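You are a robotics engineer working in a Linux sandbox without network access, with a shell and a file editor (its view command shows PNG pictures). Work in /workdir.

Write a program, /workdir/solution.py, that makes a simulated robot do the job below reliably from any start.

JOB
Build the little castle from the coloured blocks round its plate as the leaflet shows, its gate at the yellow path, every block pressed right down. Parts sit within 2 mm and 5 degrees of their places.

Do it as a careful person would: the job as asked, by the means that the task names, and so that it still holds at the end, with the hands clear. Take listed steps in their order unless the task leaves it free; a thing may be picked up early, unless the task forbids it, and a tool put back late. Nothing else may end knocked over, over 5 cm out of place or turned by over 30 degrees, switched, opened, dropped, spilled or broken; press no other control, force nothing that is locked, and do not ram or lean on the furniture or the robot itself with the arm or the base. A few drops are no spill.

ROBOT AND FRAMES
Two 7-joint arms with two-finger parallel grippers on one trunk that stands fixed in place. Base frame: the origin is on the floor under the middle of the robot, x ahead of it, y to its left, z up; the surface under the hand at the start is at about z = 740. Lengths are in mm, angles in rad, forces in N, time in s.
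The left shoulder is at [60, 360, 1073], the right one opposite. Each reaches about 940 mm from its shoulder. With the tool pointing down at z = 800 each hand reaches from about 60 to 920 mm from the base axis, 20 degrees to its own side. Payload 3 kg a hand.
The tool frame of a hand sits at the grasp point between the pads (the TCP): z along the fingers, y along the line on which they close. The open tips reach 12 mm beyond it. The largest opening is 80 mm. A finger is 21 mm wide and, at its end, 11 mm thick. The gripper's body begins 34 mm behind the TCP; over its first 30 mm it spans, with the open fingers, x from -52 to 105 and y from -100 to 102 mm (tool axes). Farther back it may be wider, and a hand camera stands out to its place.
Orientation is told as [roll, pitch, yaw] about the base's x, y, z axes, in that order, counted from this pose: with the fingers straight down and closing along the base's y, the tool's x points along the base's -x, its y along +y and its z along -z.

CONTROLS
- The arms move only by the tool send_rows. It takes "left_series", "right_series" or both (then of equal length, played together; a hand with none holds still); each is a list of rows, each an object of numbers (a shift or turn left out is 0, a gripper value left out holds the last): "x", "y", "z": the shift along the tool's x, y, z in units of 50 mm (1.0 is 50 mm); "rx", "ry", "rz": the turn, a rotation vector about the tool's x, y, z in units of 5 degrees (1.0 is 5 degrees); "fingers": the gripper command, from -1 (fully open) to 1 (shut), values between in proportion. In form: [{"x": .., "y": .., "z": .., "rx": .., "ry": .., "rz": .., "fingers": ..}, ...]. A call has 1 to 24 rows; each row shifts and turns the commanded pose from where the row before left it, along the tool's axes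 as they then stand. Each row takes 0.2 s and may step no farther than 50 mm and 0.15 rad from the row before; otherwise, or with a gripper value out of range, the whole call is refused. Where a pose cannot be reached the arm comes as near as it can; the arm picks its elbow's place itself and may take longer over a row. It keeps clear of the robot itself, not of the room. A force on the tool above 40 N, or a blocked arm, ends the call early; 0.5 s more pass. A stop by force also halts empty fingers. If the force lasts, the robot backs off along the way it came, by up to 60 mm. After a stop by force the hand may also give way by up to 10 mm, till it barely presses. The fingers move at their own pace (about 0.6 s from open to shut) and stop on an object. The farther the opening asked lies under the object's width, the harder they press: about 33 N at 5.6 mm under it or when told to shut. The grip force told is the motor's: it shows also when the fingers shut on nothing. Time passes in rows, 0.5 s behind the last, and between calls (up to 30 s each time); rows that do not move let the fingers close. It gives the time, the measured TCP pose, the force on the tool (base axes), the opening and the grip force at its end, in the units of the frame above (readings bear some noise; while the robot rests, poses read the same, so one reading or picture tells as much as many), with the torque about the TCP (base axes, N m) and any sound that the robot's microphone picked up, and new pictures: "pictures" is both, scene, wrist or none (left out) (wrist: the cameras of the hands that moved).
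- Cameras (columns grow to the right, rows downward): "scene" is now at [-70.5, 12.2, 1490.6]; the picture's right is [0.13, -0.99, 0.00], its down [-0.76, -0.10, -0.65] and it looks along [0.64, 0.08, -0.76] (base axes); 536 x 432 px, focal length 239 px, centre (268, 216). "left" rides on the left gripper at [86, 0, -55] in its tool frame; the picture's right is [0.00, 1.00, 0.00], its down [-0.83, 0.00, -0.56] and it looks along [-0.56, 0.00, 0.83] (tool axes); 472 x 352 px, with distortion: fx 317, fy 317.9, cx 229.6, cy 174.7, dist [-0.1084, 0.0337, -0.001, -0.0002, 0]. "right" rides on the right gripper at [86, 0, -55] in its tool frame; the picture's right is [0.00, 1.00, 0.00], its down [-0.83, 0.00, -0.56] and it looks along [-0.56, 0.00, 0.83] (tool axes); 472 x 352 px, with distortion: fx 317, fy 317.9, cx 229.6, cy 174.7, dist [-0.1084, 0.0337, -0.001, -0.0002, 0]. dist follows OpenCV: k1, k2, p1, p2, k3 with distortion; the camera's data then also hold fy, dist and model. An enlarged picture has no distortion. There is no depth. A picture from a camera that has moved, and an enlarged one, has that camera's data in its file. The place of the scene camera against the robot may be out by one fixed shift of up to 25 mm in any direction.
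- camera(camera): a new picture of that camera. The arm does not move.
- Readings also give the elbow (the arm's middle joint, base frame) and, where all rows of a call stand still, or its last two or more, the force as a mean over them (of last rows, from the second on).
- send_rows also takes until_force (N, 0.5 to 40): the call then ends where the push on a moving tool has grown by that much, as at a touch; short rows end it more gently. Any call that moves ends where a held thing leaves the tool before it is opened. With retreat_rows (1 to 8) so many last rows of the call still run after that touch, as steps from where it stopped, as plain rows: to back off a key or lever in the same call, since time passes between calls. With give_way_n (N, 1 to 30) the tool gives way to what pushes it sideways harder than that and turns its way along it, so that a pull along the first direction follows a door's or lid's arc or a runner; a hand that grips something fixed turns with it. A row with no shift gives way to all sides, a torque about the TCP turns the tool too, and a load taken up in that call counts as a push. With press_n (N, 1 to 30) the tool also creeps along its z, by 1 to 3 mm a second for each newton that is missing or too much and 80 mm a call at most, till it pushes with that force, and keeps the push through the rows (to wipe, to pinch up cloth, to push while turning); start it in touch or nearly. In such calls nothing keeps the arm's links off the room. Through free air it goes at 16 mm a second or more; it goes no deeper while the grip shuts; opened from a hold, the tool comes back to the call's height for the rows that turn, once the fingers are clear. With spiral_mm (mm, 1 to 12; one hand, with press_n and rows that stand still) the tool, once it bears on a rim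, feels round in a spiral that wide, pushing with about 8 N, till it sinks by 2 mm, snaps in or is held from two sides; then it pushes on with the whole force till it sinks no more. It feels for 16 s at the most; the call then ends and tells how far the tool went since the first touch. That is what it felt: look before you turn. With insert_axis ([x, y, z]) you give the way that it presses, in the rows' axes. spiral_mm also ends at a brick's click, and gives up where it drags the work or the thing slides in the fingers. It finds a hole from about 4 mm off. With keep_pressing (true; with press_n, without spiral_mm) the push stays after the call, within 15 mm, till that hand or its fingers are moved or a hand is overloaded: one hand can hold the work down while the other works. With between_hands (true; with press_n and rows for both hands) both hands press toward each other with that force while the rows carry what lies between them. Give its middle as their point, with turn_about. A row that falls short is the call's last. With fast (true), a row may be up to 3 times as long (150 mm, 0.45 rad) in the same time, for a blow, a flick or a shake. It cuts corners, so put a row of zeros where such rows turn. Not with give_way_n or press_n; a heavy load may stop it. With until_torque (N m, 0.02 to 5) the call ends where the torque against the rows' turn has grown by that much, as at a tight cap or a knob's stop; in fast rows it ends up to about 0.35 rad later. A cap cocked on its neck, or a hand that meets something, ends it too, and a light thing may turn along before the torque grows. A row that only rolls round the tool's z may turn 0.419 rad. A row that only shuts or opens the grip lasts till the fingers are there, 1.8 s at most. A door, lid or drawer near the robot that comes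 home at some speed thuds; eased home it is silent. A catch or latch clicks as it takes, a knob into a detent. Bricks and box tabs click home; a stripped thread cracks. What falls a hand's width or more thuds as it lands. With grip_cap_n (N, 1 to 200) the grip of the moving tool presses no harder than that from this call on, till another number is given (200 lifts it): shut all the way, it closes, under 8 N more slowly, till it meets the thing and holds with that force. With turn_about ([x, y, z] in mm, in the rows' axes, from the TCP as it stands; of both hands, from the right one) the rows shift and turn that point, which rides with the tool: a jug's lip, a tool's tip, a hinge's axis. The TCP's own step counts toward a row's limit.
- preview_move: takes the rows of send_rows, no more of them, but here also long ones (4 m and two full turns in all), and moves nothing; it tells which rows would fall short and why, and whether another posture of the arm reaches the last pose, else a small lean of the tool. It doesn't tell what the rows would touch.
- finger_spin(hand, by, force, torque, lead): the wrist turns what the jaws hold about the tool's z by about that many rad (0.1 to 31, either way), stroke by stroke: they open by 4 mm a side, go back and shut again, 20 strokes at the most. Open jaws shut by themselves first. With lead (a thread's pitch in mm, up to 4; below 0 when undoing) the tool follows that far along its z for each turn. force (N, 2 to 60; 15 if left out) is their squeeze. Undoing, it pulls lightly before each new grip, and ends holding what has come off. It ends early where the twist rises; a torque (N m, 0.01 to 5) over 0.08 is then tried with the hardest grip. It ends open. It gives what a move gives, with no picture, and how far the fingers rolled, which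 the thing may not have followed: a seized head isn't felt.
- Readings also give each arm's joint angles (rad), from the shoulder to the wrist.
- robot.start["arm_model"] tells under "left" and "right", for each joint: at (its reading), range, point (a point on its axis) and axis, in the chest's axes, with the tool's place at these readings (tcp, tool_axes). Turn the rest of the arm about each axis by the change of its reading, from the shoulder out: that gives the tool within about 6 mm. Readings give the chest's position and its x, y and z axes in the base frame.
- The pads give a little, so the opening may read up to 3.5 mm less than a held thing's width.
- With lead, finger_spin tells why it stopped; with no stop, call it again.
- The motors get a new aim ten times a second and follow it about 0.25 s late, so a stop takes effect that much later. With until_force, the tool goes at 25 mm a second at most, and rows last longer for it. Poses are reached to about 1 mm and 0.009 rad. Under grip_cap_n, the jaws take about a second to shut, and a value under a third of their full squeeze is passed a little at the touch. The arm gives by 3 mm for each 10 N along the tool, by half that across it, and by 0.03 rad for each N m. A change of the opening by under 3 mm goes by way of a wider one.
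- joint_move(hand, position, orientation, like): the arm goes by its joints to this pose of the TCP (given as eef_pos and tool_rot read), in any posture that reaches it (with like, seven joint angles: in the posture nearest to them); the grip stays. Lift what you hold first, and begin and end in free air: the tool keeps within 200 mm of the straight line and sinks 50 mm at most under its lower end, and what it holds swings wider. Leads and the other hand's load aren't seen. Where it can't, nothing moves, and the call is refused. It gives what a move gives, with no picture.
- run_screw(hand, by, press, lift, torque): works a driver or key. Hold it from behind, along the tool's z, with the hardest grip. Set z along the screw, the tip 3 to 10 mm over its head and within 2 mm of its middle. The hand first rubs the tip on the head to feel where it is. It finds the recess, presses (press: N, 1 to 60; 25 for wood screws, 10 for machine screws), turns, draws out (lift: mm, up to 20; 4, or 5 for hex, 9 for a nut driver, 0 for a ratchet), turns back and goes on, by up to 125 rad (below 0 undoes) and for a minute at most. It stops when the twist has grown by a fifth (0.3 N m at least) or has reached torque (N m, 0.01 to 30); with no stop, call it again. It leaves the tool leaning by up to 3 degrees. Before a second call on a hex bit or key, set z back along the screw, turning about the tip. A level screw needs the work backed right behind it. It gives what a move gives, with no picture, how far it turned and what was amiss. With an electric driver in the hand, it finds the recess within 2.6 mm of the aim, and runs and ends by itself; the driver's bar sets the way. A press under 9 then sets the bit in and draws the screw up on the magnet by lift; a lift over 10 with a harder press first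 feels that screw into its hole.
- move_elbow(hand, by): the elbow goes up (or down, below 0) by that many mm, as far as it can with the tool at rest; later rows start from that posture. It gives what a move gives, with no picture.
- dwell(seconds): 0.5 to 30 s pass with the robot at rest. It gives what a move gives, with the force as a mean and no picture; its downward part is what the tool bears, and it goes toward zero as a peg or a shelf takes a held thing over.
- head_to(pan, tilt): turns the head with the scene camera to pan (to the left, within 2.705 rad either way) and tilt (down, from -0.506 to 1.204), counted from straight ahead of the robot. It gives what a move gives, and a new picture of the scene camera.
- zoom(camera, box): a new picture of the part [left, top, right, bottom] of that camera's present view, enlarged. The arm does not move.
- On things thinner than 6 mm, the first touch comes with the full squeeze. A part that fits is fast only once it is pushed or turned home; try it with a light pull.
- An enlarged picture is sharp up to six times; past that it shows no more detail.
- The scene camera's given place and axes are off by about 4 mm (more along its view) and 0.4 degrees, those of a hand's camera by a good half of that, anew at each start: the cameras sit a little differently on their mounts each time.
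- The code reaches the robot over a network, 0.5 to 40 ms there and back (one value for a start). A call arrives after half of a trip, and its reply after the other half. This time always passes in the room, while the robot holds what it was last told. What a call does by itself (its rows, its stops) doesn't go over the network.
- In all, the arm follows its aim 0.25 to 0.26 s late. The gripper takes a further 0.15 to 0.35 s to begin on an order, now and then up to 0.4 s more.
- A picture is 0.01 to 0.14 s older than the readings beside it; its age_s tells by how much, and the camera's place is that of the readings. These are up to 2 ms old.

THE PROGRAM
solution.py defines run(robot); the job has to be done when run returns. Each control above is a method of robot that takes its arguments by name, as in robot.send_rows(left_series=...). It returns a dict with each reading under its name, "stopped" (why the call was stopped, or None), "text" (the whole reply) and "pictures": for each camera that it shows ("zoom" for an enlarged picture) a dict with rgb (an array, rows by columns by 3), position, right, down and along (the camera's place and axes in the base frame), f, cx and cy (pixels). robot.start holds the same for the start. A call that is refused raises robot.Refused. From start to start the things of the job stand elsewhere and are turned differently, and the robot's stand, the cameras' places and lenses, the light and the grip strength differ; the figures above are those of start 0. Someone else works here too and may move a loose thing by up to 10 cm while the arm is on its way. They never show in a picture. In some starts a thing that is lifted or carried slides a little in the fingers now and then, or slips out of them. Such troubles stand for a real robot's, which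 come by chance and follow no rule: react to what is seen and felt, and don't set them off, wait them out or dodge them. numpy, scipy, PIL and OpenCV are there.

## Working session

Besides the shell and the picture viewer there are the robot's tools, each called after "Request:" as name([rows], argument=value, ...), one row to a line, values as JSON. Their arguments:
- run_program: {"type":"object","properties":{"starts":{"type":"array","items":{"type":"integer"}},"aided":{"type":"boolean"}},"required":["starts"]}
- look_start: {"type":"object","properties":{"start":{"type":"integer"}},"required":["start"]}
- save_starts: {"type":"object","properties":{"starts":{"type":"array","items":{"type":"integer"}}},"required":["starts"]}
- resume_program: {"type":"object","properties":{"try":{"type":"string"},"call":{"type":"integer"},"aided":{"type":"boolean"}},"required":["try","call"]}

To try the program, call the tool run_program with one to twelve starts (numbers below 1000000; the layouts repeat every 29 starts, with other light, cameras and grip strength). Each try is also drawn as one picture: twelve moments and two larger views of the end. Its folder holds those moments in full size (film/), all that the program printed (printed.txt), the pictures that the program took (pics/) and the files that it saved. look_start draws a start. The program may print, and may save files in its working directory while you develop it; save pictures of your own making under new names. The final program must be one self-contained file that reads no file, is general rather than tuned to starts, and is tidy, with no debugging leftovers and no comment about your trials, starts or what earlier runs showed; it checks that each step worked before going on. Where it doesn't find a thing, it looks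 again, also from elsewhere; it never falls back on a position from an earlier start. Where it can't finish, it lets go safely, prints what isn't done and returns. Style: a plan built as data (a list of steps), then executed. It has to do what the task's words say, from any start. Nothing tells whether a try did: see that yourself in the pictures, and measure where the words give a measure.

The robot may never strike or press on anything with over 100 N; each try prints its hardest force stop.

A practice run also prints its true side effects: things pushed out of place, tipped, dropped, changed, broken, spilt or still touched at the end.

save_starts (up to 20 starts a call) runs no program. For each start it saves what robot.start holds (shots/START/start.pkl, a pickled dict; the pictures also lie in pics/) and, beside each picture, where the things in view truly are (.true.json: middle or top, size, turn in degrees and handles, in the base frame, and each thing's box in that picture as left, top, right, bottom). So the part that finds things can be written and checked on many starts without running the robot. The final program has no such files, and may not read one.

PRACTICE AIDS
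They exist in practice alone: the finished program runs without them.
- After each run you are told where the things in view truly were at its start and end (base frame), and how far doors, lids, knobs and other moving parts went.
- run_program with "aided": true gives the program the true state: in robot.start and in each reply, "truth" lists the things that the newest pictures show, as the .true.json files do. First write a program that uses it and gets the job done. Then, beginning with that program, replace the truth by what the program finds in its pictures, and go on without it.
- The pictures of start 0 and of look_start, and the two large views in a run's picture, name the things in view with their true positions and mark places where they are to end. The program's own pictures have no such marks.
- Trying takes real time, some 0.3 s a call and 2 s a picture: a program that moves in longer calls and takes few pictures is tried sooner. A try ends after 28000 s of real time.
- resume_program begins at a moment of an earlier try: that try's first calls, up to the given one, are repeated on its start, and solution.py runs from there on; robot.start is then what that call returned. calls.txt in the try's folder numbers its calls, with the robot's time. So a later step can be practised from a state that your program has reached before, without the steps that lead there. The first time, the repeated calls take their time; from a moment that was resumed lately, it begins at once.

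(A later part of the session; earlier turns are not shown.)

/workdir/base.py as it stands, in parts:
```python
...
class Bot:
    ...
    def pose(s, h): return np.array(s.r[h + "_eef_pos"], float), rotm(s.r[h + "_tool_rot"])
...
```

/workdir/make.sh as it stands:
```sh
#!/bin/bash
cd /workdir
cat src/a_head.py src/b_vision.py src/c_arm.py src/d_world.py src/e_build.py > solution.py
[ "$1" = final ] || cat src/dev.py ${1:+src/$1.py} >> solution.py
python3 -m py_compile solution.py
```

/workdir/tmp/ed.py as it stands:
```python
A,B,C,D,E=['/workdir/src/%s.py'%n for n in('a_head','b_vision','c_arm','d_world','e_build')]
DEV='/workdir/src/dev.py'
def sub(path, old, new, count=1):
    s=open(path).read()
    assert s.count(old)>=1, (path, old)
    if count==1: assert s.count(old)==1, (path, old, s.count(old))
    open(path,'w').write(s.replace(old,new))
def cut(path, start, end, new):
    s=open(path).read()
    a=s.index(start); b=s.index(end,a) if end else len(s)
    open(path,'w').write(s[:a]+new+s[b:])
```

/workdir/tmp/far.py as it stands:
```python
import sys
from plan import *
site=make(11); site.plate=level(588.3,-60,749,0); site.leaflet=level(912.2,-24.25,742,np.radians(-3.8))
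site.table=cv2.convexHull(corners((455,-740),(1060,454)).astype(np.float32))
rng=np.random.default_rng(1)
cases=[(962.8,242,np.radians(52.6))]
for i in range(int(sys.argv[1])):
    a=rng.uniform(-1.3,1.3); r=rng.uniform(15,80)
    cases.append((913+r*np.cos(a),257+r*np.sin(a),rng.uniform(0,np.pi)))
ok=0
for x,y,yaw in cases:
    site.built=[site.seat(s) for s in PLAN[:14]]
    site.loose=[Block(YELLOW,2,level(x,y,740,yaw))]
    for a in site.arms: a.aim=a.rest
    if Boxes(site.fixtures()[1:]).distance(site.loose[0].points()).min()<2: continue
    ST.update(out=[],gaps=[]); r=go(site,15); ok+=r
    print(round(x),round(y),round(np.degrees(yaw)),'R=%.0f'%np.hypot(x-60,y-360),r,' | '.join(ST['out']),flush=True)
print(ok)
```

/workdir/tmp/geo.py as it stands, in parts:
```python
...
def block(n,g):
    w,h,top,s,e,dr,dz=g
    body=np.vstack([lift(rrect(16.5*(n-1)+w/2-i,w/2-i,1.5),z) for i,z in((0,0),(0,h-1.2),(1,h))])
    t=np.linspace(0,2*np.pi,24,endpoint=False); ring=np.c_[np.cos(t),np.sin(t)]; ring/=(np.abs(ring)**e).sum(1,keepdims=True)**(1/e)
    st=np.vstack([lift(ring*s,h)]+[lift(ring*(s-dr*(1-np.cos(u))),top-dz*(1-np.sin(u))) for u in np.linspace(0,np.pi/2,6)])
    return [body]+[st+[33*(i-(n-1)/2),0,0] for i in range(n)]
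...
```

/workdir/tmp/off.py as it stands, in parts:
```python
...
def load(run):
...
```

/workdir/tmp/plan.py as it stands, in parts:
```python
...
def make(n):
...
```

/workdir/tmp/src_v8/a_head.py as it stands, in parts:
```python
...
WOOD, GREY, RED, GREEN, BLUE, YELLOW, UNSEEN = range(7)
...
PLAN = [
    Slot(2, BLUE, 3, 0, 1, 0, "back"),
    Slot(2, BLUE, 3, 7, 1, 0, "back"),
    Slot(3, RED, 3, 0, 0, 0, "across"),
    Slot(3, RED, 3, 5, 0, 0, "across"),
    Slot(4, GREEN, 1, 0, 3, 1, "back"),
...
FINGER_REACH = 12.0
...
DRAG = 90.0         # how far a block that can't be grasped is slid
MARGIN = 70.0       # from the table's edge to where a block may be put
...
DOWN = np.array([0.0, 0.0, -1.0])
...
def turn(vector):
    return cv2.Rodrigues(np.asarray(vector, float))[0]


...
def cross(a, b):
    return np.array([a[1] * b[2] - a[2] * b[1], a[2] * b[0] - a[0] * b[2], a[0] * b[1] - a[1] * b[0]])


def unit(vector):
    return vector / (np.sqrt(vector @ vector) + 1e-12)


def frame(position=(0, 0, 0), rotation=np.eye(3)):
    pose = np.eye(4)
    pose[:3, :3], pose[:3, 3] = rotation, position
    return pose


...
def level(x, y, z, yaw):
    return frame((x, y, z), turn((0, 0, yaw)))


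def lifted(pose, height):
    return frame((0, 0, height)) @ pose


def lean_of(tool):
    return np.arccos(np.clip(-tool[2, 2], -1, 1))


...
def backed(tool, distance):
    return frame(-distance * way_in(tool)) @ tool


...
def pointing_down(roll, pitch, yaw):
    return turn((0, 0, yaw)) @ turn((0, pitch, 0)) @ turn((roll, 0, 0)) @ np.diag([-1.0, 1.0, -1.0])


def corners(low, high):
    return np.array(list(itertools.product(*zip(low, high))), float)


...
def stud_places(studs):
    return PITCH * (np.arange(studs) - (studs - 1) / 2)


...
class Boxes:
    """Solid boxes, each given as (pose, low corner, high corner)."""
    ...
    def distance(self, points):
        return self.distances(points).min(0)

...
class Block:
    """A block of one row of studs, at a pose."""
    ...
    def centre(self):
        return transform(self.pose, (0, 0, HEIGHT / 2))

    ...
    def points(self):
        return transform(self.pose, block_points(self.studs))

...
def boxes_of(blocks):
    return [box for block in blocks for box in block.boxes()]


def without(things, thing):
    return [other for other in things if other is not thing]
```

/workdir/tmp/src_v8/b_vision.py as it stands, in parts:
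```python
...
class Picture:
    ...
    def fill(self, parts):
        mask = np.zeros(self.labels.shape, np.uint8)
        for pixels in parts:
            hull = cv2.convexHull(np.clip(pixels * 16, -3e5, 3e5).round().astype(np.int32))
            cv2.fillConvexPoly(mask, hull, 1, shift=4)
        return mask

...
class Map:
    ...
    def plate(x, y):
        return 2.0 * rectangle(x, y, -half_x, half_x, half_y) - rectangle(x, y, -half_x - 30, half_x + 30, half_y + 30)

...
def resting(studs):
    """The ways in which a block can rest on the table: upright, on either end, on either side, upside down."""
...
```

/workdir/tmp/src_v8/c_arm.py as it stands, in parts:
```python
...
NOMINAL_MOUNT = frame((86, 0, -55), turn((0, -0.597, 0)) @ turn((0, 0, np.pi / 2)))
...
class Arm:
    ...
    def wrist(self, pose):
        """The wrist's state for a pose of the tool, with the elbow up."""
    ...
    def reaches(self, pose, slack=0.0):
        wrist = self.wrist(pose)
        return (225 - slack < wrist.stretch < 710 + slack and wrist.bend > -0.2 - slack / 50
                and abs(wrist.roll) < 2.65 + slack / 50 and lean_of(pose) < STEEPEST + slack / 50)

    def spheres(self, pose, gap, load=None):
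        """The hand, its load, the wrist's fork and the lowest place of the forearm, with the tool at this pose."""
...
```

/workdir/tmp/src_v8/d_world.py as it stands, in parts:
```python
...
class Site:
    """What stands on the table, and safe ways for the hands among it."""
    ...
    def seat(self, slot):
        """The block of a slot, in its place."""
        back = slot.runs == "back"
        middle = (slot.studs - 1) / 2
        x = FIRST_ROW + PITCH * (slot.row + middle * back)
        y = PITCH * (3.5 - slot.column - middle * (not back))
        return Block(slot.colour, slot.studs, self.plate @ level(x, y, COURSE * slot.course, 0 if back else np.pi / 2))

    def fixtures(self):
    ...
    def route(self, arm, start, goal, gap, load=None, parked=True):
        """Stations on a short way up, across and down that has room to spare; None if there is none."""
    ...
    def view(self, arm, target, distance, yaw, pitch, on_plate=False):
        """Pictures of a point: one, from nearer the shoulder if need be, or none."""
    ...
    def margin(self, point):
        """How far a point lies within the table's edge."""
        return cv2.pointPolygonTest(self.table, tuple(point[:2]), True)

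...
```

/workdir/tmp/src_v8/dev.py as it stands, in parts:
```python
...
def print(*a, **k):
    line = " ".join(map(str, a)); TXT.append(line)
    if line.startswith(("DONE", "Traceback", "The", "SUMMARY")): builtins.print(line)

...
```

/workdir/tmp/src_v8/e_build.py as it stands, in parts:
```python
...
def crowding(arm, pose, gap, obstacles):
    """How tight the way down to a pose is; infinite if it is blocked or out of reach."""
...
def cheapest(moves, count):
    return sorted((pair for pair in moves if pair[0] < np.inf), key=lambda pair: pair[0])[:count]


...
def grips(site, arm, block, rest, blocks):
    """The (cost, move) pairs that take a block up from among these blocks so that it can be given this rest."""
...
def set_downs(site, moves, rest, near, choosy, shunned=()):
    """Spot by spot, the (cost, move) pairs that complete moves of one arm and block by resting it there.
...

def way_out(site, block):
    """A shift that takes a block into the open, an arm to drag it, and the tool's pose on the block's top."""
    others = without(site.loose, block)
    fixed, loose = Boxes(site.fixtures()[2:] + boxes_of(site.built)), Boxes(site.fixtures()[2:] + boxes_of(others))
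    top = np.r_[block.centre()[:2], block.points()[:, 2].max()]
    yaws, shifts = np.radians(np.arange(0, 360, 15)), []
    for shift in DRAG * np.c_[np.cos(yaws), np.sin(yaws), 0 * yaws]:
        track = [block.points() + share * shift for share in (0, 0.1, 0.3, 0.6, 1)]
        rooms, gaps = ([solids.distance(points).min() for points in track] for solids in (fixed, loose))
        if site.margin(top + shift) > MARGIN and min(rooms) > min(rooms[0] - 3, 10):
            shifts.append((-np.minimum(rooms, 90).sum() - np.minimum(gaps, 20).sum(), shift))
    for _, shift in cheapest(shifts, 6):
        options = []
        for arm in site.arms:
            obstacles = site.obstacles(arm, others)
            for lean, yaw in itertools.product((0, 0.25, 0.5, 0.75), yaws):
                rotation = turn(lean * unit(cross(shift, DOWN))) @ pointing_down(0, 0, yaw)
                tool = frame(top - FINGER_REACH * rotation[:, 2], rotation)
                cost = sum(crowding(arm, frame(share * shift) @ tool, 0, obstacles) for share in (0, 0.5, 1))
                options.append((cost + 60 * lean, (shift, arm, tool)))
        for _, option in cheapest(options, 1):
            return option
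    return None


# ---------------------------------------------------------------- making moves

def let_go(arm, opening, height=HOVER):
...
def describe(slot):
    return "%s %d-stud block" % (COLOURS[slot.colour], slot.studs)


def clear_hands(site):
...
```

```bash
cd /workdir; cat > tmp/e5.py <<'E'
from ed import *
cut(E,'def way_out(site, block):','# ---------------------------------------------------------------- making moves','''def way_out(site, block):
    """A shift that takes a block into the open, an arm to drag it, and the tool's pose on the block's top."""
    others = without(site.loose, block)
    fixed, loose = Boxes(site.fixtures()[2:] + boxes_of(site.built)), Boxes(site.fixtures()[2:] + boxes_of(others))
    top = np.r_[block.centre()[:2], block.points()[:, 2].max()]
    yaws, shifts = np.radians(np.arange(0, 360, 15)), []
    for shift in DRAG * np.c_[np.cos(yaws), np.sin(yaws), 0 * yaws]:
        track = [block.points() + share * shift for share in (0, 0.1, 0.3, 0.6, 1)]
        rooms, gaps = ([solids.distance(points).min() for points in track] for solids in (fixed, loose))
        if site.margin(top + shift) > MARGIN and min(rooms) > min(rooms[0] - 3, 10):
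            shifts.append((-np.minimum(rooms, 90).sum() - np.minimum(gaps, 20).sum(), shift))
    places = sorted({0, *stud_places(block.studs)[[0, -1]]}, key=abs)
    for place, (_, shift) in itertools.product(places, cheapest(shifts, len(yaws))):
        spot, options = top + place * block.pose[:3, 0] * (1, 1, 0), []
        for arm in site.arms:
            obstacles = site.obstacles(arm, others)
            for lean, yaw in itertools.product((0, 0.25, 0.5, 0.75, 0.9), yaws):
                rotation = turn(lean * unit(cross(shift, DOWN))) @ pointing_down(0, 0, yaw)
                tool = frame(spot - FINGER_REACH * rotation[:, 2], rotation)
                cost = sum(crowding(arm, frame(share * shift) @ tool, 0, obstacles) for share in (0, 0.5, 1))
                options.append((cost + 60 * lean, (shift, arm, tool)))
        for _, option in cheapest(options, 1):
            return option
    return None


''')
E
cd tmp; python3 e5.py; cd ..; ./make.sh; cd tmp; timeout 550 python3 far.py 24 | grep -v "y2@\[207 3.0\] ../.. .s$" ; cd ..; grep -n -A8 "DRAG.*array" runs/0{20,21,30,33}*/dev.txt | cut -c1-260 | head -70
```

```text
963 242 53 R=910 False FAIL yellow 2-stud block the hands can't get at the block
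990 259 26 R=935 False FAIL yellow 2-stud block the hands can't get at the block
973 229 55 R=922 False FAIL yellow 2-stud block the hands can't get at the block
961 258 136 R=907 False FAIL yellow 2-stud block the hands can't get at the block
971 295 51 R=914 False FAIL yellow 2-stud block the hands can't get at the block
15
runs/020_start58/dev.txt:123: #285 DRAG 4.4s yellow2 c=[608.2  40.4 761.6] yaw -0.4 tilt 89 z=[-0.   -1.    0.01] (array([63.64, 63.64,  0.  ]), 'right', np.float64(0.0))
runs/020_start58/dev.txt-124-   #287 joint_move left -> [-0.424, -0.878, -0.007, 2.819, -0.007, 1.197, -0.426] None
runs/020_start58/dev.txt-125-   #289 t=664.5 right 24 rows {'until_force': 4} -> [607.6  40.8 792.1] [-0.002, 0.004, 2.091] F=[0.4 0.  0.9] gap 0.0 elbow z 1227 | 
runs/020_start58/dev.txt-126-   #290 t=665.8 right 9 rows {'until_force': 4} -> [607.8  40.9 791.6] [0.0, 0.004, 2.091] F=[ 0.8 -0.7  1.3] gap 0.0 elbow z 1227 | stopped in row 4 (right hand): touch
runs/020_start58/dev.txt-127-   #291 t=670.2 right 19 rows {'press_n': 5, 'insert_axis': [0.0, 0.0, 1.0]} -> [672.5 104.4 784.6] [0.0, 0.002, 2.093] F=[-1.7 -0.3  4.7] gap 0.0 elbow z 1134 | 
runs/020_start58/dev.txt-128-   doubtful: ['blue2 c=[699.4  34.3 769. ] yaw 77.9', 'yellow2 c=[655.   84.8 769. ] yaw -179.9']
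runs/020_start58/dev.txt-129-   #311 spot yellow 2.3s [655.35  84.41 771.38]
runs/020_start58/dev.txt-130-   #323 spot yellow 0.4s [658.27  87.34 765.74]
runs/020_start58/dev.txt-131-   #323 stray 5.1s 5 views yellow2 c=[656.1  83.4 756. ] yaw 1.0 tilt 90 z=[ 0.02 -1.    0.  ] | truth two-s d=[0.1 0.4 0. ] dyaw -0.0 tilt 90
--
runs/020_start66/dev.txt:72: #144 DRAG 4.5s blue3 c=[ 457.6 -220.4  796.9] yaw 176.3 (array([-23.29,  86.93,   0.  ]), 'left', np.float64(0.0))
runs/020_start66/dev.txt-73-   #147 joint_move right -> [-0.442, -0.878, 0.009, 2.817, 0.005, 1.199, -0.438] None
runs/020_start66/dev.txt-74-   #150 t=426.6 left 24 rows {'until_force': 4} -> [ 457.6 -220.2  836.7] [0.0, 0.0, 0.0] F=[ 0.3 -0.2  1. ] gap 0.0 elbow z 1221 | stopped in row 24 (left hand): touch
runs/020_start66/dev.txt-75-   #151 t=431.0 left 19 rows {'press_n': 5, 'insert_axis': [0.0, 0.0, 1.0]} -> [ 434.5 -132.8  810.1] [0.0, -0.002, 0.0] F=[0.3 0.3 0.6] gap 0.0 elbow z 1265 | 
runs/020_start66/dev.txt-76-   #159 joint_move left -> [-0.431, -0.874, 0.002, 2.815, -0.002, 1.199, -0.429] None
runs/020_start66/dev.txt-77-   #171 spot blue 2.3s [ 447.47 -199.59  783.97]
runs/020_start66/dev.txt-78-   #181 spot blue 0.6s [ 447.97 -198.96  781.32]
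runs/020_start66/dev.txt-79-   #181 stray 7.0s 5 views blue3 c=[ 449.6 -198.8  788.7] yaw -179.5 tilt 19 z=[-0.04  0.32  0.95] | truth three d=[0.6 0.2 0.7] dyaw 0.5 tilt 20
runs/020_start66/dev.txt-80-#181 survey 37.3s: 17 loose, leaflet [ 782.38 -247.37  742.  ] yaw -5.1
--
runs/020_start68/dev.txt:97: #162 DRAG 3.7s blue3 c=[711.5 -34.7 781.2] yaw -7.8 tilt 17 z=[ 0.28 -0.05  0.96] (array([63.64, 63.64,  0.  ]), 'left', np.float64(0.0))
runs/020_start68/dev.txt-98-   #165 joint_move right -> [-0.414, -0.876, -0.019, 2.815, -0.012, 1.199, -0.424] None
runs/020_start68/dev.txt-99-   #167 t=483.0 left 24 rows {'until_force': 4} -> [711.7 -34.7 831.6] [0.002, -0.002, -0.002] F=[ 0.9  0.4 -0.7] gap 0.0 elbow z 1168 | 
runs/020_start68/dev.txt-100-   #168 t=485.5 left 9 rows {'until_force': 4} -> [711.5 -35.  824.5] [0.002, -0.002, -0.002] F=[-0.5 -0.1  1.2] gap 0.0 elbow z 1168 | stopped in row 9 (left hand): touch
runs/020_start68/dev.txt-101-   #169 t=489.8 left 19 rows {'press_n': 5, 'insert_axis': [0.0, 0.0, 1.0]} -> [774.   30.4 796.4] [0.0, -0.002, -0.002] F=[-0.2 -0.2 -0.3] gap 0.0 elbow z 1112 | 
runs/020_start68/dev.txt-102-   doubtful: ['blue3 c=[740.7 -27.4 769. ] yaw 166.7']
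runs/020_start68/dev.txt-103-   #188 spot blue 2.2s [732.05 -24.51 765.73]
runs/020_start68/dev.txt-104-   #198 spot blue 0.6s [740.22 -26.04 770.56]
runs/020_start68/dev.txt-105-   #198 stray 7.3s 5 views blue3 c=[740.4 -26.9 769. ] yaw 167.0 | truth three d=[ 0.4  0.1 -0. ] dyaw 0.0 tilt 0
--
runs/020_start69/dev.txt:102: #176 DRAG 4.1s blue3 c=[564.  -94.5 796.4] yaw 179.9 (array([90.,  0.,  0.]), 'right', np.float64(0.0))
runs/020_start69/dev.txt-103-   #180 joint_move right -> [0.164, -0.208, 0.307, 2.295, 0.073, 1.045, 0.428] None
runs/020_start69/dev.txt-104-   #182 t=517.4 right 24 rows {'until_force': 4} -> [564.1 -93.7 836.9] [0.0, 0.0, 0.0] F=[-0.5 -0.1  0.3] gap 0.0 elbow z 1324 | stopped in row 24 (right hand): touch
runs/020_start69/dev.txt-105-   #183 t=521.5 right 18 rows {'press_n': 5, 'insert_axis': [0.0, 0.0, 1.0]} -> [654.3 -94.1 834.8] [0.002, 0.0, 0.0] F=[-0.3 -0.6  2.5] gap 0.0 elbow z 1281 | 
runs/020_start69/dev.txt-106-   #187 joint_move right -> [-0.428, -0.874, -0.003, 2.817, -0.003, 1.201, -0.431] None
runs/020_start69/dev.txt-107-   #204 spot blue 2.6s [607.86 -91.54 791.49]
runs/020_start69/dev.txt-108-   #214 spot blue 0.6s [587.94 -93.06 787.89]
runs/020_start69/dev.txt-109-   #214 stray 6.2s 5 views blue3 c=[588.8 -94.1 796.5] yaw -179.8 | truth three d=[-0.2 -0.1  0.5] dyaw 0.2 tilt 0
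runs/020_start69/dev.txt-110-#214 survey 34.5s: 17 loose, leaflet [911.27 -24.06 742.  ] yaw -3.9
--
runs/020_start76/dev.txt:310: #702 DRAG 4.0s yellow2 c=[466.6 -16.  797. ] yaw 179.8 (array([90.,  0.,  0.]), 'left', np.float64(0.0))
runs/020_start76/dev.txt-311-   #706 t=1656.7 left 24 rows {'until_force': 4} -> [467.2 -16.5 837. ] [0.002, 0.0, 0.0] F=[-0.8 -0.5  2.9] gap 0.1 elbow z 1320 | 
runs/020_start76/dev.txt-312-   #707 t=1657.9 left 9 rows {'until_force': 4} -> [467.3 -16.7 837. ] [0.003, 0.0, 0.0] F=[-1.   0.3 -0.4] gap 0.1 elbow z 1320 | stopped in row 3 (left hand): touch
runs/020_start76/dev.txt-313-      text: hardest press of base, trunk or arm so far: 53 N / stops so far: 3
runs/020_start76/dev.txt-314-   #708 t=1662.0 left 18 rows {'press_n': 5, 'insert_axis': [0.0, 0.0, 1.0]} -> [557.6 -16.5 826.4] [0.003, 0.0, 0.0] F=[ 0.   0.5 -0.3] gap 0.1 elbow z 1280 | 
runs/020_start76/dev.txt-315-   doubtful: ['yellow1 c=[540.3 -15.3 769. ] yaw 175.7']
runs/020_start76/dev.txt-316-   #727 spot yellow 2.5s [517.6  -10.09 798.1 ]
runs/020_start76/dev.txt-317-   #730 joint_move right -> [0.45, -0.208, 0.271, 2.299, 0.066, 1.04, 0.445] None
runs/020_start76/dev.txt-318-   #740 spot yellow 0.6s [516.14  -9.34 789.46]
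--
runs/021_start93/dev.txt:77: #137 DRAG 2.3s blue3 c=[717.8 242.7 769. ] yaw 84.9 (array([-90.,   0.,   0.]), 'left', np.float64(0.0))
runs/021_start93/dev.txt-78-   #139 joint_move right -> [-0.421, -0.876, -0.01, 2.815, -0.01, 1.203, -0.424] None
runs/021_start93/dev.txt-79-   #141 t=366.0 left 24 rows {'until_force': 4} -> [718.4 243.6 810. ] [0.0, 0.002, 0.004] F=[0.7 0.1 0.8] gap 0.0 elbow z 1251 | stopped in row 24 (left hand): touch
runs/021_start93/dev.txt-80-   #142 t=370.1 left 18 rows {'press_n': 5, 'insert_axis': [0.0, 0.0, 1.0]} -> [628.6 243.  809.6] [0.0, -0.002, 0.004] F=[ 1.4 -0.6  4. ] gap 0.0 elbow z 1302 | 
runs/021_start93/dev.txt-81-   doubtful: ['blue3 c=[635.5 242.1 769. ] yaw 84.6']
runs/021_start93/dev.txt-82-   #161 spot blue 2.0s [634.87 244.55 776.64]
runs/021_start93/dev.txt-83-   #173 spot blue 0.5s [634.79 243.88 771.53]
runs/021_start93/dev.txt-84-   #173 stray 5.2s 5 views blue3 c=[635.6 242.  769. ] yaw 84.8 | truth three d=[-0.4 -0.   0. ] dyaw -0.2 tilt 0
runs/021_start93/dev.txt-85-#173 survey 28.7s: 16 loose, leaflet [771.44  94.59 742.  ] yaw 0.9
--
runs/033_start615/dev.txt:120: #250 DRAG 2.7s blue3 c=[717.8 242.5 769. ] yaw 84.5 (array([-90.,   0.,   0.]), 'left', np.float64(0.0))
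runs/033_start615/dev.txt-121-   #252 t=643.4 left 24 rows {'until_force': 4} -> [719.1 242.2 809.9] [0.0, 0.003, -0.003] F=[-0.5 -0.2  0.1] gap 0.1 elbow z 1256 | stopped in row 24 (left hand): touch
runs/033_start615/dev.txt-122-   #253 t=647.5 left 18 rows {'press_n': 5, 'insert_axis': [0.0, 0.0, 1.0]} -> [629.6 242.9 809.9] [0.0, 0.0, -0.004] F=[ 0.5 -0.7  4.3] gap 0.1 elbow z 1306 | 
runs/033_start615/dev.txt-123-   #265 joint_move left -> [-0.414, -0.873, -0.019, 2.815, -0.012, 1.201, -0.421] None
runs/033_start615/dev.txt-124-   doubtful: ['blue3 c=[629.9 243.4 769. ] yaw 84.5']
runs/033_start615/dev.txt-125-   #273 spot blue 2.4s [629.12 243.33 776.79]
runs/033_start615/dev.txt-126-   #285 spot blue 0.5s [629.81 245.97 771.3 ]
runs/033_start615/dev.txt-127-   #285 stray 5.7s 5 views blue3 c=[629.9 243.5 769. ] yaw 84.6 | truth three d=[0.9 0.5 0. ] dyaw -0.4 tilt 0
runs/033_start615/dev.txt-128-#285 survey 30.9s: 16 loose, leaflet [771.6  93.8 742. ] yaw 0.7
--
```

```bash
cd /workdir/tmp; cat > far2.py <<'E'
from plan import *
site=make(11); site.plate=level(588.3,-60,749,0); site.leaflet=level(912.2,-24.25,742,np.radians(-3.8))
arm=site.arms[0]
for x,y,yw in ((962.8,242,52.6),(961,258,136),(971,295,51),(973,229,55)):
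  block=Block(YELLOW,2,level(x,y,740,np.radians(yw)))
  obstacles=site.obstacles(arm,[])
  top=np.r_[block.centre()[:2],798]
  for place in (-16.5,16.5):
    spot=top+place*block.pose[:3,0]
    out=[]
    for a in (150,165,180):
      shift=np.array([np.cos(np.radians(a)),np.sin(np.radians(a)),0])
      for lean in (0.75,0.9):
        for yaw in np.radians(np.arange(0,360,15)):
          rotation = turn(lean * unit(cross(shift, DOWN))) @ pointing_down(0, 0, yaw)
          tool = frame(spot - FINGER_REACH * rotation[:, 2], rotation)
          w=arm.wrist(tool)
          out.append((round(w.stretch,1),-round(obstacles.gaps(arm.spheres(tool,0)).min()),a,lean,round(np.degrees(yaw)),round(w.bend,2),round(w.roll,2),arm.reaches(backed(tool,75))))
    print(x,y,place,sorted(out)[:2])
E
python3 far2.py
```

```text
962.8 242 -16.5 [(np.float64(707.6), -5, 165, 0.9, 0, np.float64(-0.1), np.float64(0.65), np.True_), (np.float64(707.6), -5, 165, 0.9, 15, np.float64(-0.1), np.float64(0.91), np.True_)]
962.8 242 16.5 [(np.float64(723.3), -6, 180, 0.9, 0, np.float64(0.07), np.float64(1.17), np.True_), (np.float64(723.3), -6, 180, 0.9, 15, np.float64(0.07), np.float64(1.43), np.True_)]
961 258 -16.5 [(np.float64(724.4), -5, 180, 0.9, 0, np.float64(0.06), np.float64(1.19), np.True_), (np.float64(724.4), -5, 180, 0.9, 15, np.float64(0.06), np.float64(1.46), np.True_)]
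961 258 16.5 [(np.float64(699.2), -6, 180, 0.9, 0, np.float64(-0.15), np.float64(1.14), np.True_), (np.float64(699.2), -6, 180, 0.9, 15, np.float64(-0.15), np.float64(1.4), np.True_)]
971 295 -16.5 [(np.float64(709.0), -9, 180, 0.9, 0, np.float64(-0.07), np.float64(1.08), np.True_), (np.float64(709.0), -9, 180, 0.9, 15, np.float64(-0.07), np.float64(1.35), np.True_)]
971 295 16.5 [(np.float64(727.0), -14, 180, 0.9, 30, np.float64(0.12), np.float64(1.5), np.True_), (np.float64(727.0), -14, 180, 0.9, 45, np.float64(0.12), np.float64(1.76), np.True_)]
973 229 -16.5 [(np.float64(719.6), -7, 165, 0.9, 0, np.float64(0.07), np.float64(0.7), np.True_), (np.float64(719.6), -7, 165, 0.9, 15, np.float64(0.07), np.float64(0.96), np.True_)]
973 229 16.5 [(np.float64(734.0), -4, 180, 0.9, 0, np.float64(0.06), np.float64(1.2), np.False_), (np.float64(734.0), -4, 180, 0.9, 15, np.float64(0.06), np.float64(1.46), np.False_)]
```

```bash
cd /workdir; cat > tmp/e6.py <<'E'
from ed import *
sub(E,'''    places = sorted({0, *stud_places(block.studs)[[0, -1]]}, key=abs)
    for place, (_, shift) in itertools.product(places, cheapest(shifts, len(yaws))):
        spot, options = top + place * block.pose[:3, 0] * (1, 1, 0), []
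''','''    places = sorted({0, *stud_places(block.studs)[[0, -1]]}, key=abs)
    for part, place, (_, whole) in itertools.product((1, 0.4), places, cheapest(shifts, len(yaws))):
        shift, spot, options = part * whole, top + place * block.pose[:3, 0] * (1, 1, 0), []
''')
sub(E,'(0, 0.25, 0.5, 0.75, 0.9), yaws','(0, 0.25, 0.5, 0.65, 0.8), yaws')
E
cd tmp; python3 e6.py; cd ..; ./make.sh; cd tmp; timeout 550 python3 far.py 24 | grep -v "True 14:l" 
```

```text
963 242 53 R=910 True DRAG y2@[374 302]>y2@[340 311] lean 0.80 21s | DRAG y2@[340 311]>y2@[262 356] lean 0.65 179s
990 259 26 R=935 False FAIL yellow 2-stud block the hands can't get at the block
973 229 55 R=922 False FAIL yellow 2-stud block the hands can't get at the block
936 235 135 R=885 True DRAG y2@[348 295]>y2@[270 340] lean 0.65 4s
961 258 136 R=907 True DRAG y2@[373 318]>y2@[283 318] lean 0.65 10s | 14:l y2@[283 318]>y2@[207 340] 22/22 6s
955 315 85 R=897 True DRAG y2@[367 375]>y2@[331 375] lean 0.80 26s | 14:l y2@[331 375]>y2@[207 360] 30/30 5s
971 295 51 R=914 False FAIL yellow 2-stud block the hands can't get at the block
17
```

```bash
cd /workdir/tmp; cat > far3.py <<'E'
from plan import *
site=make(11); site.plate=level(588.3,-60,749,0); site.leaflet=level(912.2,-24.25,742,np.radians(-3.8))
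site.table=cv2.convexHull(corners((455,-740),(1060,454)).astype(np.float32))
site.built=[site.seat(s) for s in PLAN[:14]]
b=Block(YELLOW,2,level(928,251,740,np.radians(52.6))); site.loose=[b]
arm=site.arms[0]
moves=cheapest(grips(site,arm,b,resting(2)[0],site.loose),20)
for c,m in moves[:6]:
    g=b.pose@m.grasp; w=arm.wrist(g); wb=arm.wrist(backed(g,75))
    print(round(c),m.grasp[:3,3].round(),round(lean_of(g),2),round(w.stretch),round(w.bend,2),round(w.roll,2),round(wb.stretch),round(wb.bend,2), site.route(arm,arm.aim,backed(g,75),m.opening) is not None)
for opts in set_downs(site,moves,resting(2)[0],b.centre(),True):
    for c,m in cheapest(opts,4):
        g=b.pose@m.grasp; r=m.goal@m.grasp; w=arm.wrist(r)
        print(round(c),m.goal[:3,3].round(),round(w.stretch),round(w.bend,2),round(w.roll,2),site.route(arm,arm.aim,backed(g,75),m.opening) is not None,site.route(arm,backed(g,75),lifted(r,75),m.opening) is not None)
    break
E
timeout 500 python3 far3.py
```

```text
236 [ 0. 10. 34.] 0.79 704 -0.17 2.63 690 -0.15 False
386 [ 0. 10. 22.] 0.79 707 -0.17 2.63 692 -0.15 False
352 [795. 280. 740.] 676 0.19 1.79 False False
357 [795. 280. 740.] 643 -0.02 -0.27 False False
374 [795. 280. 740.] 618 -0.19 1.95 False False
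561 [795. 280. 740.] 679 0.19 1.79 False False
```

```bash
cd /workdir; sed -n 590,600p runs/041_start591/calls.txt; cat > src/resume.py <<'E'

def _run(robot):
    if "arm_model" not in robot.start:
        robot.start["arm_model"] = pickle.load(open("/workdir/shots/11/start.pkl", "rb"))["arm_model"]
    site = Site(robot)
    site.plate = level(588.32, -59.87, 749.07, np.radians(-0.05))
    site.leaflet = level(912.38, -24.35, 742, np.radians(-3.9))
    for arm, (s, a) in zip(site.arms, (((2.21, -1.21, 1.01), (-0.45, 0.02, -0.07)), ((-0.38, 1.29, 5.18), (-0.35, 0.02, -0.06)))):
        arm.mount = NOMINAL_MOUNT @ frame(s, turn(np.radians(a)))
    site.calibrated = True
    site.built = [site.seat(s) for s in PLAN[:14]]
    for arm in site.arms:
        site.view(arm, site.plate[:3, 3], 380, 0, 0.45, on_plate=True)
    undone = list(PLAN[14:])
    while undone and fill(site, undone[0]):
        undone.pop(0)
    clear_hands(site)
    for slot in undone:
        print("Not done: step %d, %s." % (slot.step, describe(slot)))
E
./make.sh resume
```

```text
590 1094.5 s send_rows
591 1097.0 s preview_move
592 1101.1 s send_rows
593 1102.0 s send_rows
594 1102.0 s camera
595 1103.4 s send_rows
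596 1108.1 s send_rows
597 1108.1 s camera
598 1109.8 s send_rows
599 1109.8 s camera
600 1112.0 s send_rows
```

Request:
resume_program(try="041_start591", call=594, aided=true)

```text
start 591: the program ran to its end; ended at 1368 s after 145 calls; force stops 0; side effects: none; picture: runs/042_start591/film.png
truly, at the start (base frame, mm): three-stud castle block middle [731.0, 173.0, 769.0], turned -79.0 degrees; three-stud castle block middle [716.0, -501.0, 769.0], turned 78.0 degrees; three-stud castle block middle [748.0, -179.0, 769.0], turned -114.0 degrees; three-stud castle block middle [676.0, 352.0, 769.0], turned 21.0 degrees; two-stud castle block middle [558.0, -316.0, 769.0], turned -70.0 degrees; two-stud castle block middle [845.0, -37.0, 769.0], turned -107.0 degrees; one-stud castle block middle [532.0, 154.0, 769.0], turned -72.0 degrees; one-stud castle block middle [820.0, -112.0, 769.0], turned 23.0 degrees; two-stud castle block middle [652.0, 222.0, 769.0], turned 90.0 degrees; two-stud castle block middle [597.0, -453.0, 769.0], turned -42.0 degrees; four-stud castle block middle [807.0, -312.0, 769.0], turned -117.0 degrees; two-stud castle block middle [602.0, 132.0, 769.0], turned -65.0 degrees; two-stud castle block middle [750.0, -32.0, 769.0], turned -58.0 degrees; one-stud castle block middle [602.0, -239.0, 769.0], turned -114.0 degrees; one-stud castle block middle [528.0, 309.0, 769.0], turned -113.0 degrees; two-stud castle block middle [911.0, 258.0, 769.0], turned -132.0 degrees
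truly, at the end (base frame, mm): three-stud castle block middle [616.0, 56.0, 778.0], turned 0.0 degrees; three-stud castle block middle [617.0, -175.0, 778.0], turned 0.0 degrees; three-stud castle block middle [551.0, -142.0, 778.0], turned -90.0 degrees; three-stud castle block middle [550.0, 23.0, 778.0], turned 90.0 degrees; two-stud castle block middle [567.0, 56.0, 818.0], turned 0.0 degrees; two-stud castle block middle [567.0, -175.0, 818.0], turned -180.0 degrees; one-stud castle block middle [638.0, 56.0, 828.0], turned 0.0 degrees; one-stud castle block middle [650.0, -175.0, 818.0], turned 0.0 degrees; two-stud castle block middle [551.0, 6.0, 818.0], turned 90.0 degrees; two-stud castle block middle [551.0, -126.0, 818.0], turned -90.0 degrees; four-stud castle block middle [551.0, -60.0, 858.0], turned -90.0 degrees; two-stud castle block middle [550.0, 39.0, 858.0], turned -90.0 degrees; two-stud castle block middle [551.0, -159.0, 858.0], turned -90.0 degrees; one-stud castle block middle [551.0, -175.0, 898.0], turned -90.0 degrees; one-stud castle block middle [550.0, 56.0, 898.0], turned -90.0 degrees; two-stud castle block middle [551.0, -60.0, 898.0], turned 90.0 degrees
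SUMMARY mishaps 1, not done 0
DONE calls 145 sim 1367 s real 260 s cpu 31 s
```

```bash
cd /workdir; cut -c1-250 runs/042_start591/dev.txt; sed -n 110,121p runs/041_start591/dev.txt | cut -c1-250
```

```text
   #4 joint_move left -> [-0.417, -0.878, -0.014, 2.817, -0.014, 1.201, -0.419] None
== #6 t=1111 Slot(step=8, colour=5, studs=2, column=3, row=0, course=3, runs='across')
#24 survey 5.7s: 3 loose, leaflet [912.23 -24.57 742.  ] yaw -3.9
      TRUE ODD {'name': 'one-stud castle block', 'centre': [638.0, 56.0, 828.0], 'size': [33.0, 33.0, 58.0], 'yaw': 0.0, 'tilt': 21, 'foot_top_z': [795.0, 861.0]}
 #24 move 0.0s FINAL None
 #26 RELAY 3.7s left yellow2 c=[913.  257.4 769. ] yaw 47.7 grasp [ 0.    9.75 35.03] lean 30/30 open 80 -> yellow2 c=[795.  280.1 769. ] yaw 0.0
  #28 confirm yellow2 c=[911.  257.9 769. ] yaw 47.9 moved [-2.   0.5  0. ] fill 1.00 spill 0.00 | truth two-s d=[-0.  -0.1  0. ] dyaw -0.1 tilt 0
   #30 t=1157.8 left 10 rows {'until_force': 6} -> [904.7 263.7 776.4] [-0.005, -0.523, -0.736] F=[-0.3 -0.2  0.3] gap 79.7 elbow z 1078 | 
  #34 load True shift [0.25 0.   0.35] pitch -0.4 | truth two-s d=[-0.6  0.  -0.2] dyaw -0.0 tilt 0
   #36 t=1170.3 left 24 rows {'until_force': 4} -> [795.4 287.9 776.4] [-0.003, -0.515, -1.571] F=[ 0.3 -0.9  0.4] gap 65.0 elbow z 1159 | stopped in row 19 (left hand): touch
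  #36 release yellow2 c=[795.4 279.3 769. ] yaw -0.1
 #39 move 0.6s FINAL left yellow2 c=[795.  280.1 769. ] yaw 0.0 grasp [ 0.  0. 36.] lean 0/0 open 56 -> yellow2 c=[551.1 -59.8 898.1] yaw -90.1
  #41 confirm yellow2 c=[795.2 279.  769. ] yaw 0.4 moved [ 0.2 -1.2  0. ] fill 1.00 spill 0.00 | truth two-s d=[-0.8 -0.   0. ] dyaw 0.4 tilt 0
   #45 t=1184.3 left 10 rows {'until_force': 6} -> [794.6 278.6 774.4] [-0.002, -0.005, 0.007] F=[0.1 0.1 0. ] gap 56.2 elbow z 1176 | 
  #50 load True shift [0.3  0.   0.16] pitch 0.2 | truth two-s d=[0.3 0.9 0.3] dyaw 0.2 tilt 0
   #52 t=1197.8 left 8 rows {'until_force': 6} -> [552.2 -59.3 929.2] [0.006, -0.002, -1.566] F=[ 0.4 -0.5  0.9] gap 32.2 elbow z 1321 | 
   #56 t=1204.8 left 23 rows {'until_force': 12.9} -> [551. -59. 904.] [-0.002, -0.005, -1.572] F=[ 0.1  0.4 -1.1] gap 32.2 elbow z 1311 | stopped in row 19 (left hand): touch
  #56 release yellow2 c=[551.  -59.4 897.8] yaw -90.1
   #60 t=1212.6 left 19 rows {'until_force': 22.0} -> [552.5 -43.  938.7] [-0.002, -0.005, -1.573] F=[-0.3  0.9  0.7] gap 0.3 elbow z 1326 | stopped in row 18 (left hand): touch
   #63 t=1218.8 left 19 rows {'until_force': 22.0} -> [550.7 -76.7 938.7] [0.005, 0.004, -1.572] F=[-0.3 -0.7  0.7] gap 0.3 elbow z 1315 | stopped in row 18 (left hand): touch
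  #65 tamp [-0.4 -0.4]
== #65 t=1221 Slot(step=8, colour=5, studs=1, column=7, row=0, course=3, runs='across')
   #67 joint_move left -> [-0.422, -0.874, -0.009, 2.813, -0.007, 1.204, -0.422] None
 #68 move 0.6s FINAL right yellow1 c=[ 613.2 -578.7  769. ] yaw 149.4 grasp [ 0.  0. 36.] lean 0/0 open 56 -> yellow1 c=[ 551.  -175.3  898.1] yaw 179.9
  !! #70 confirm: the block, or something near it, is not where it was
      why: [    0.       0.       0.06 -2418.13]
  !! #70 pick: the block, or something near it, is not where it was
Step 8, yellow 1-stud block: the block, or something near it, is not where it was.
   doubtful: ['yellow1 c=[ 599.4 -630.7  769. ] yaw 147.3']
   #89 spot yellow 1.5s [ 600.92 -623.96  782.28]
   #98 spot yellow 0.3s [ 599.94 -631.7   769.09]
   #98 stray 2.8s 4 views yellow1 c=[ 599.7 -631.3  769. ] yaw -119.2 | truth one-s d=[-0.3 -0.3 -0. ] dyaw 0.8 tilt 0
#98 survey 10.3s: 2 loose, leaflet [912.17 -24.52 742.  ] yaw -4.0
      TRUE ODD {'name': 'one-stud castle block', 'centre': [638.0, 56.0, 828.0], 'size': [33.0, 33.0, 58.0], 'yaw': 0.0, 'tilt': 21, 'foot_top_z': [795.0, 861.0]}
 #99 move 0.4s FINAL right yellow1 c=[ 599.7 -631.3  769. ] yaw -119.2 grasp [ 0.  0. 36.] lean 0/0 open 56 -> yellow1 c=[ 551.  -175.3  898.1] yaw -90.1
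  #101 confirm yellow1 c=[ 600.  -631.4  769. ] yaw -120.6 moved [ 0.3 -0.1  0. ] fill 1.00 spill 0.00 | truth one-s d=[-0.  -0.4 -0. ] dyaw -0.6 tilt 0
   #105 t=1296.3 right 10 rows {'until_force': 6} -> [ 601.7 -631.4  776.3] [-0.004, 0.0, 1.035] F=[ 0.8 -0.3  0.2] gap 55.7 elbow z 1275 | 
  #109 load True shift [0.03 0.   0.52] pitch 0.2 | truth one-s d=[ 0.1  0.9 -0.1] dyaw -0.1 tilt 0
   #111 t=1306.5 right 8 rows {'until_force': 6} -> [ 552.6 -174.5  933.7] [-0.005, -0.009, 1.569] F=[0.8 0.1 0.1] gap 32.3 elbow z 1375 | 
   #115 t=1314.1 right 23 rows {'until_force': 12.839999999999998} -> [ 550.6 -173.9  904.7] [-0.002, 0.0, 1.571] F=[-0.1  1.3  0.6] gap 32.3 elbow z 1369 | stopped in row 22 (right hand): touch
  #115 release yellow1 c=[ 550.6 -174.8  896.9] yaw -90.0
   #119 t=1321.8 right 19 rows {'until_force': 22.0} -> [ 552.9 -176.5  938.5] [0.005, 0.0, 1.573] F=[-0.8  1.1  1.5] gap 0.0 elbow z 1375 | stopped in row 17 (right hand): touch
  #121 tamp [-0.6]
== #121 t=1324 Slot(step=9, colour=2, studs=1, column=0, row=0, course=4, runs='across')
 #122 move 0.6s FINAL right red1 c=[ 675.2 -320.4  769. ] yaw 89.7 grasp [ 0.  0. 36.] lean 0/0 open 56 -> red1 c=[551.2  55.7 938.1] yaw 90.0
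  #125 confirm red1 c=[ 674.5 -320.2  769. ] yaw 88.9 moved [-0.7  0.1  0. ] fill 1.00 spill 0.00 | truth one-s d=[  24.5 -145.2  -49. ] dyaw -1.1 tilt 0
   #128 t=1334.8 right 10 rows {'until_force': 6} -> [ 674.2 -320.5  776.7] [0.0, 0.0, -0.021] F=[0.  0.9 0.1] gap 55.9 elbow z 1267 | 
  #133 load True shift [-0.06  0.    0.25] pitch -0.4 | truth one-s d=[  0.6   0.3 113.8] dyaw -0.1 tilt 0
   #135 t=1347.0 right 8 rows {'until_force': 6} -> [548.9  55.6 969. ] [0.002, 0.005, -0.002] F=[ 0.2  0.5 -0.5] gap 32.3 elbow z 1329 | 
   #137 t=1352.4 right 23 rows {'until_force': 12.42} -> [550.9  56.1 945.2] [0.0, 0.005, -0.002] F=[-0.7  0.1  0.8] gap 32.3 elbow z 1322 | stopped in row 20 (right hand): touch
  #137 release red1 c=[551.2  56.1 937.4] yaw 89.9
   #141 t=1360.2 right 19 rows {'until_force': 22.0} -> [552.6  56.8 978.7] [0.0, -0.002, -0.002] F=[-0.6 -0.8  1.6] gap 0.0 elbow z 1330 | stopped in row 18 (right hand): touch
  #143 tamp [-0.4]
   #145 joint_move right -> [-0.419, -0.871, -0.012, 2.812, -0.01, 1.206, -0.424] None
SUMMARY mishaps 1, not done 0
DONE calls 145 sim 1367 s real 260 s cpu 31 s
== #238 t=486 Slot(step=4, colour=3, studs=1, column=0, row=3, course=1, runs='back')
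 #240 move 1.0s FINAL left green1 c=[533.  154.1 769. ] yaw 108.1 grasp [ 0.  0. 36.] lean 0/0 open 56 -> green1 c=[650.2  55.6 818.1] yaw 180.0
  #242 confirm green1 c=[532.  154.5 769. ] yaw 108.7 moved [-0.9  0.4  0. ] fill 1.00 spill 0.00 | truth one-s d=[0.  0.5 0. ] dyaw 0.7 tilt 0
   #245 t=499.7 left 10 rows {'until_force': 6} -> [532.7 153.5 777.7] [0.003, -0.001, -1.242] F=[0.2 0.4 0.5] gap 55.8 elbow z 1317 | 
  #249 load True shift [0.08 0.   0.32] pitch 0.2 | truth one-s d=[ 0.  -0.1  0.4] dyaw 0.7 tilt 0
   #251 t=510.5 left 8 rows {'until_force': 6} -> [652.6  55.8 853. ] [0.0, -0.002, 0.003] F=[-0.4 -0.2 -0.6] gap 32.1 elbow z 1280 | 
  RIDER offset -2.9 3.4
   #255 t=518.1 left 23 rows {'until_force': 12.66} -> [650.2  56.  826.6] [0.0, -0.005, 0.005] F=[-0.1  1.   0.1] gap 32.1 elbow z 1267 | stopped in row 21 (left hand): touch
  #255 release green1 c=[648.8  56.  817.6] yaw -179.7
   #259 t=526.1 left 19 rows {'until_force': 22.0} -> [650.5  55.  859.1] [0.0, 0.004, -0.003] F=[0.1 0.4 0.1] gap 0.0 elbow z 1285 | stopped in row 19 (left hand): touch
  #261 tamp [0.]
== #261 t=528 Slot(step=4, colour=3, studs=1, column=7, row=3, course=1, runs='back')
```

View /workdir/runs/042_start591/film.png

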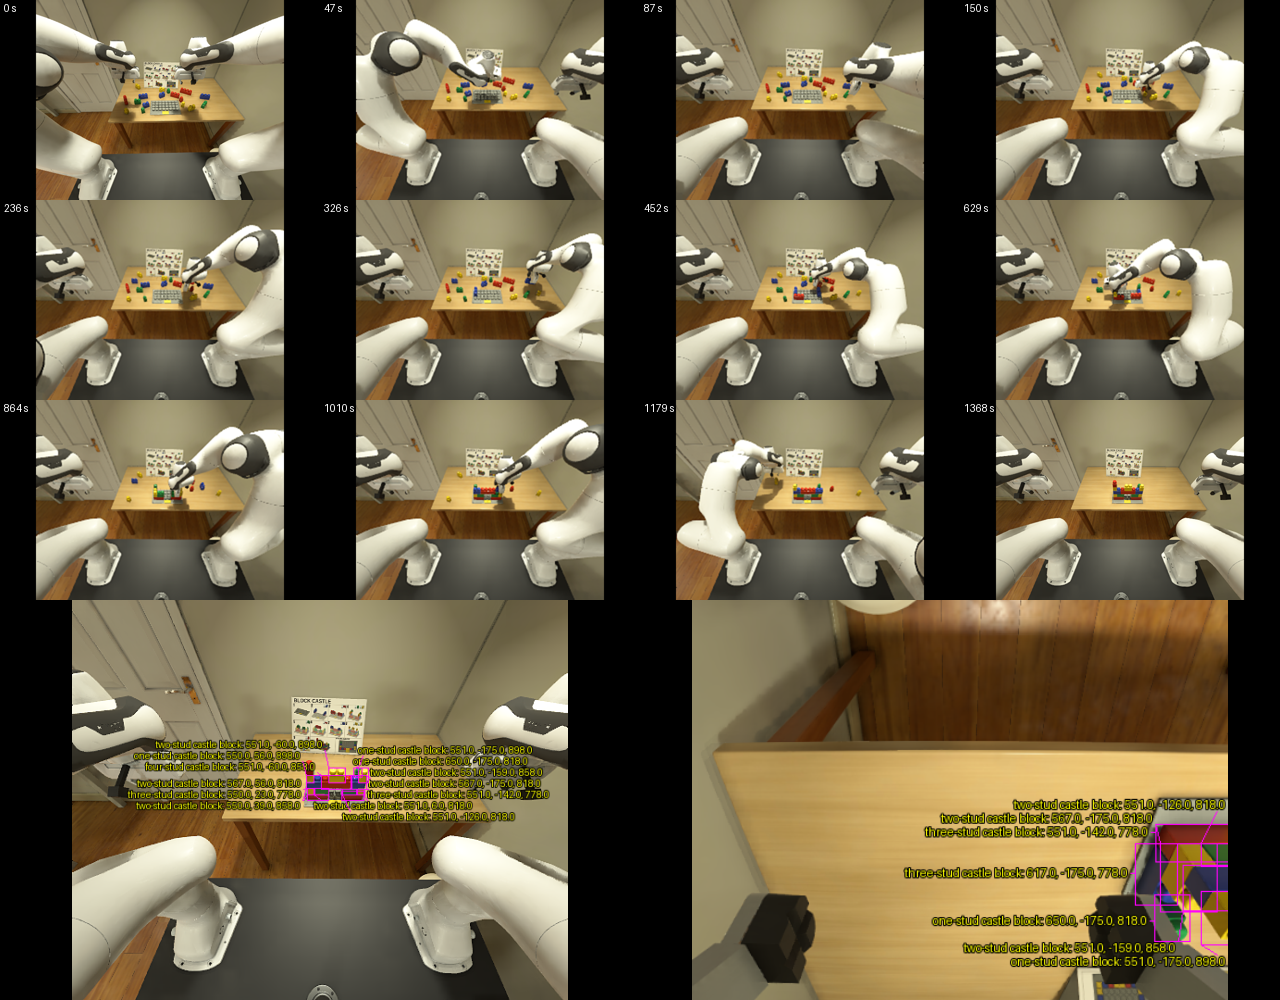

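```bash
cd /workdir/tmp; cat > g1.py <<'E'
import pickle,sys,numpy as np
for run in sys.argv[1:]:
    log=pickle.load(open(f'/workdir/runs/{run}/log.pkl','rb'))
    last=None
    for n,(name,kw,r) in enumerate(log):
        if isinstance(r,str): continue
        t=r.get('truth')
        if not t: continue
        th=t['things'] if isinstance(t,dict) else t
        for x in th:
            if 'centre' in x and np.linalg.norm(np.array(x['centre'])-(650,56,818))<20:
                cur=(x['centre'],x.get('tilt'))
                if cur!=last: print(run,n,name,cur)
                last=cur; ln=n
    print('last seen',ln)
E
python3 g1.py 041_start591 042_start591; grep -l "TRUE ODD.*'tilt': [1-9]" ../runs/04[01]*/dev.txt
```

```text
041_start591 255 send_rows ([649.0, 56.0, 818.0], 0)
041_start591 256 send_rows ([649.0, 56.0, 818.0], 1)
041_start591 259 send_rows ([650.0, 56.0, 818.0], 0)
041_start591 313 send_rows ([649.0, 56.0, 818.0], 0)
041_start591 422 send_rows ([650.0, 56.0, 818.0], 0)
041_start591 481 send_rows ([649.0, 56.0, 818.0], 0)
041_start591 485 send_rows ([650.0, 56.0, 818.0], 0)
041_start591 488 send_rows ([649.0, 56.0, 818.0], 0)
041_start591 516 send_rows ([650.0, 56.0, 818.0], 0)
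041_start591 517 send_rows ([649.0, 56.0, 818.0], 0)
last seen 788
042_start591 0 start ([638.0, 56.0, 828.0], 21)
last seen 145
```

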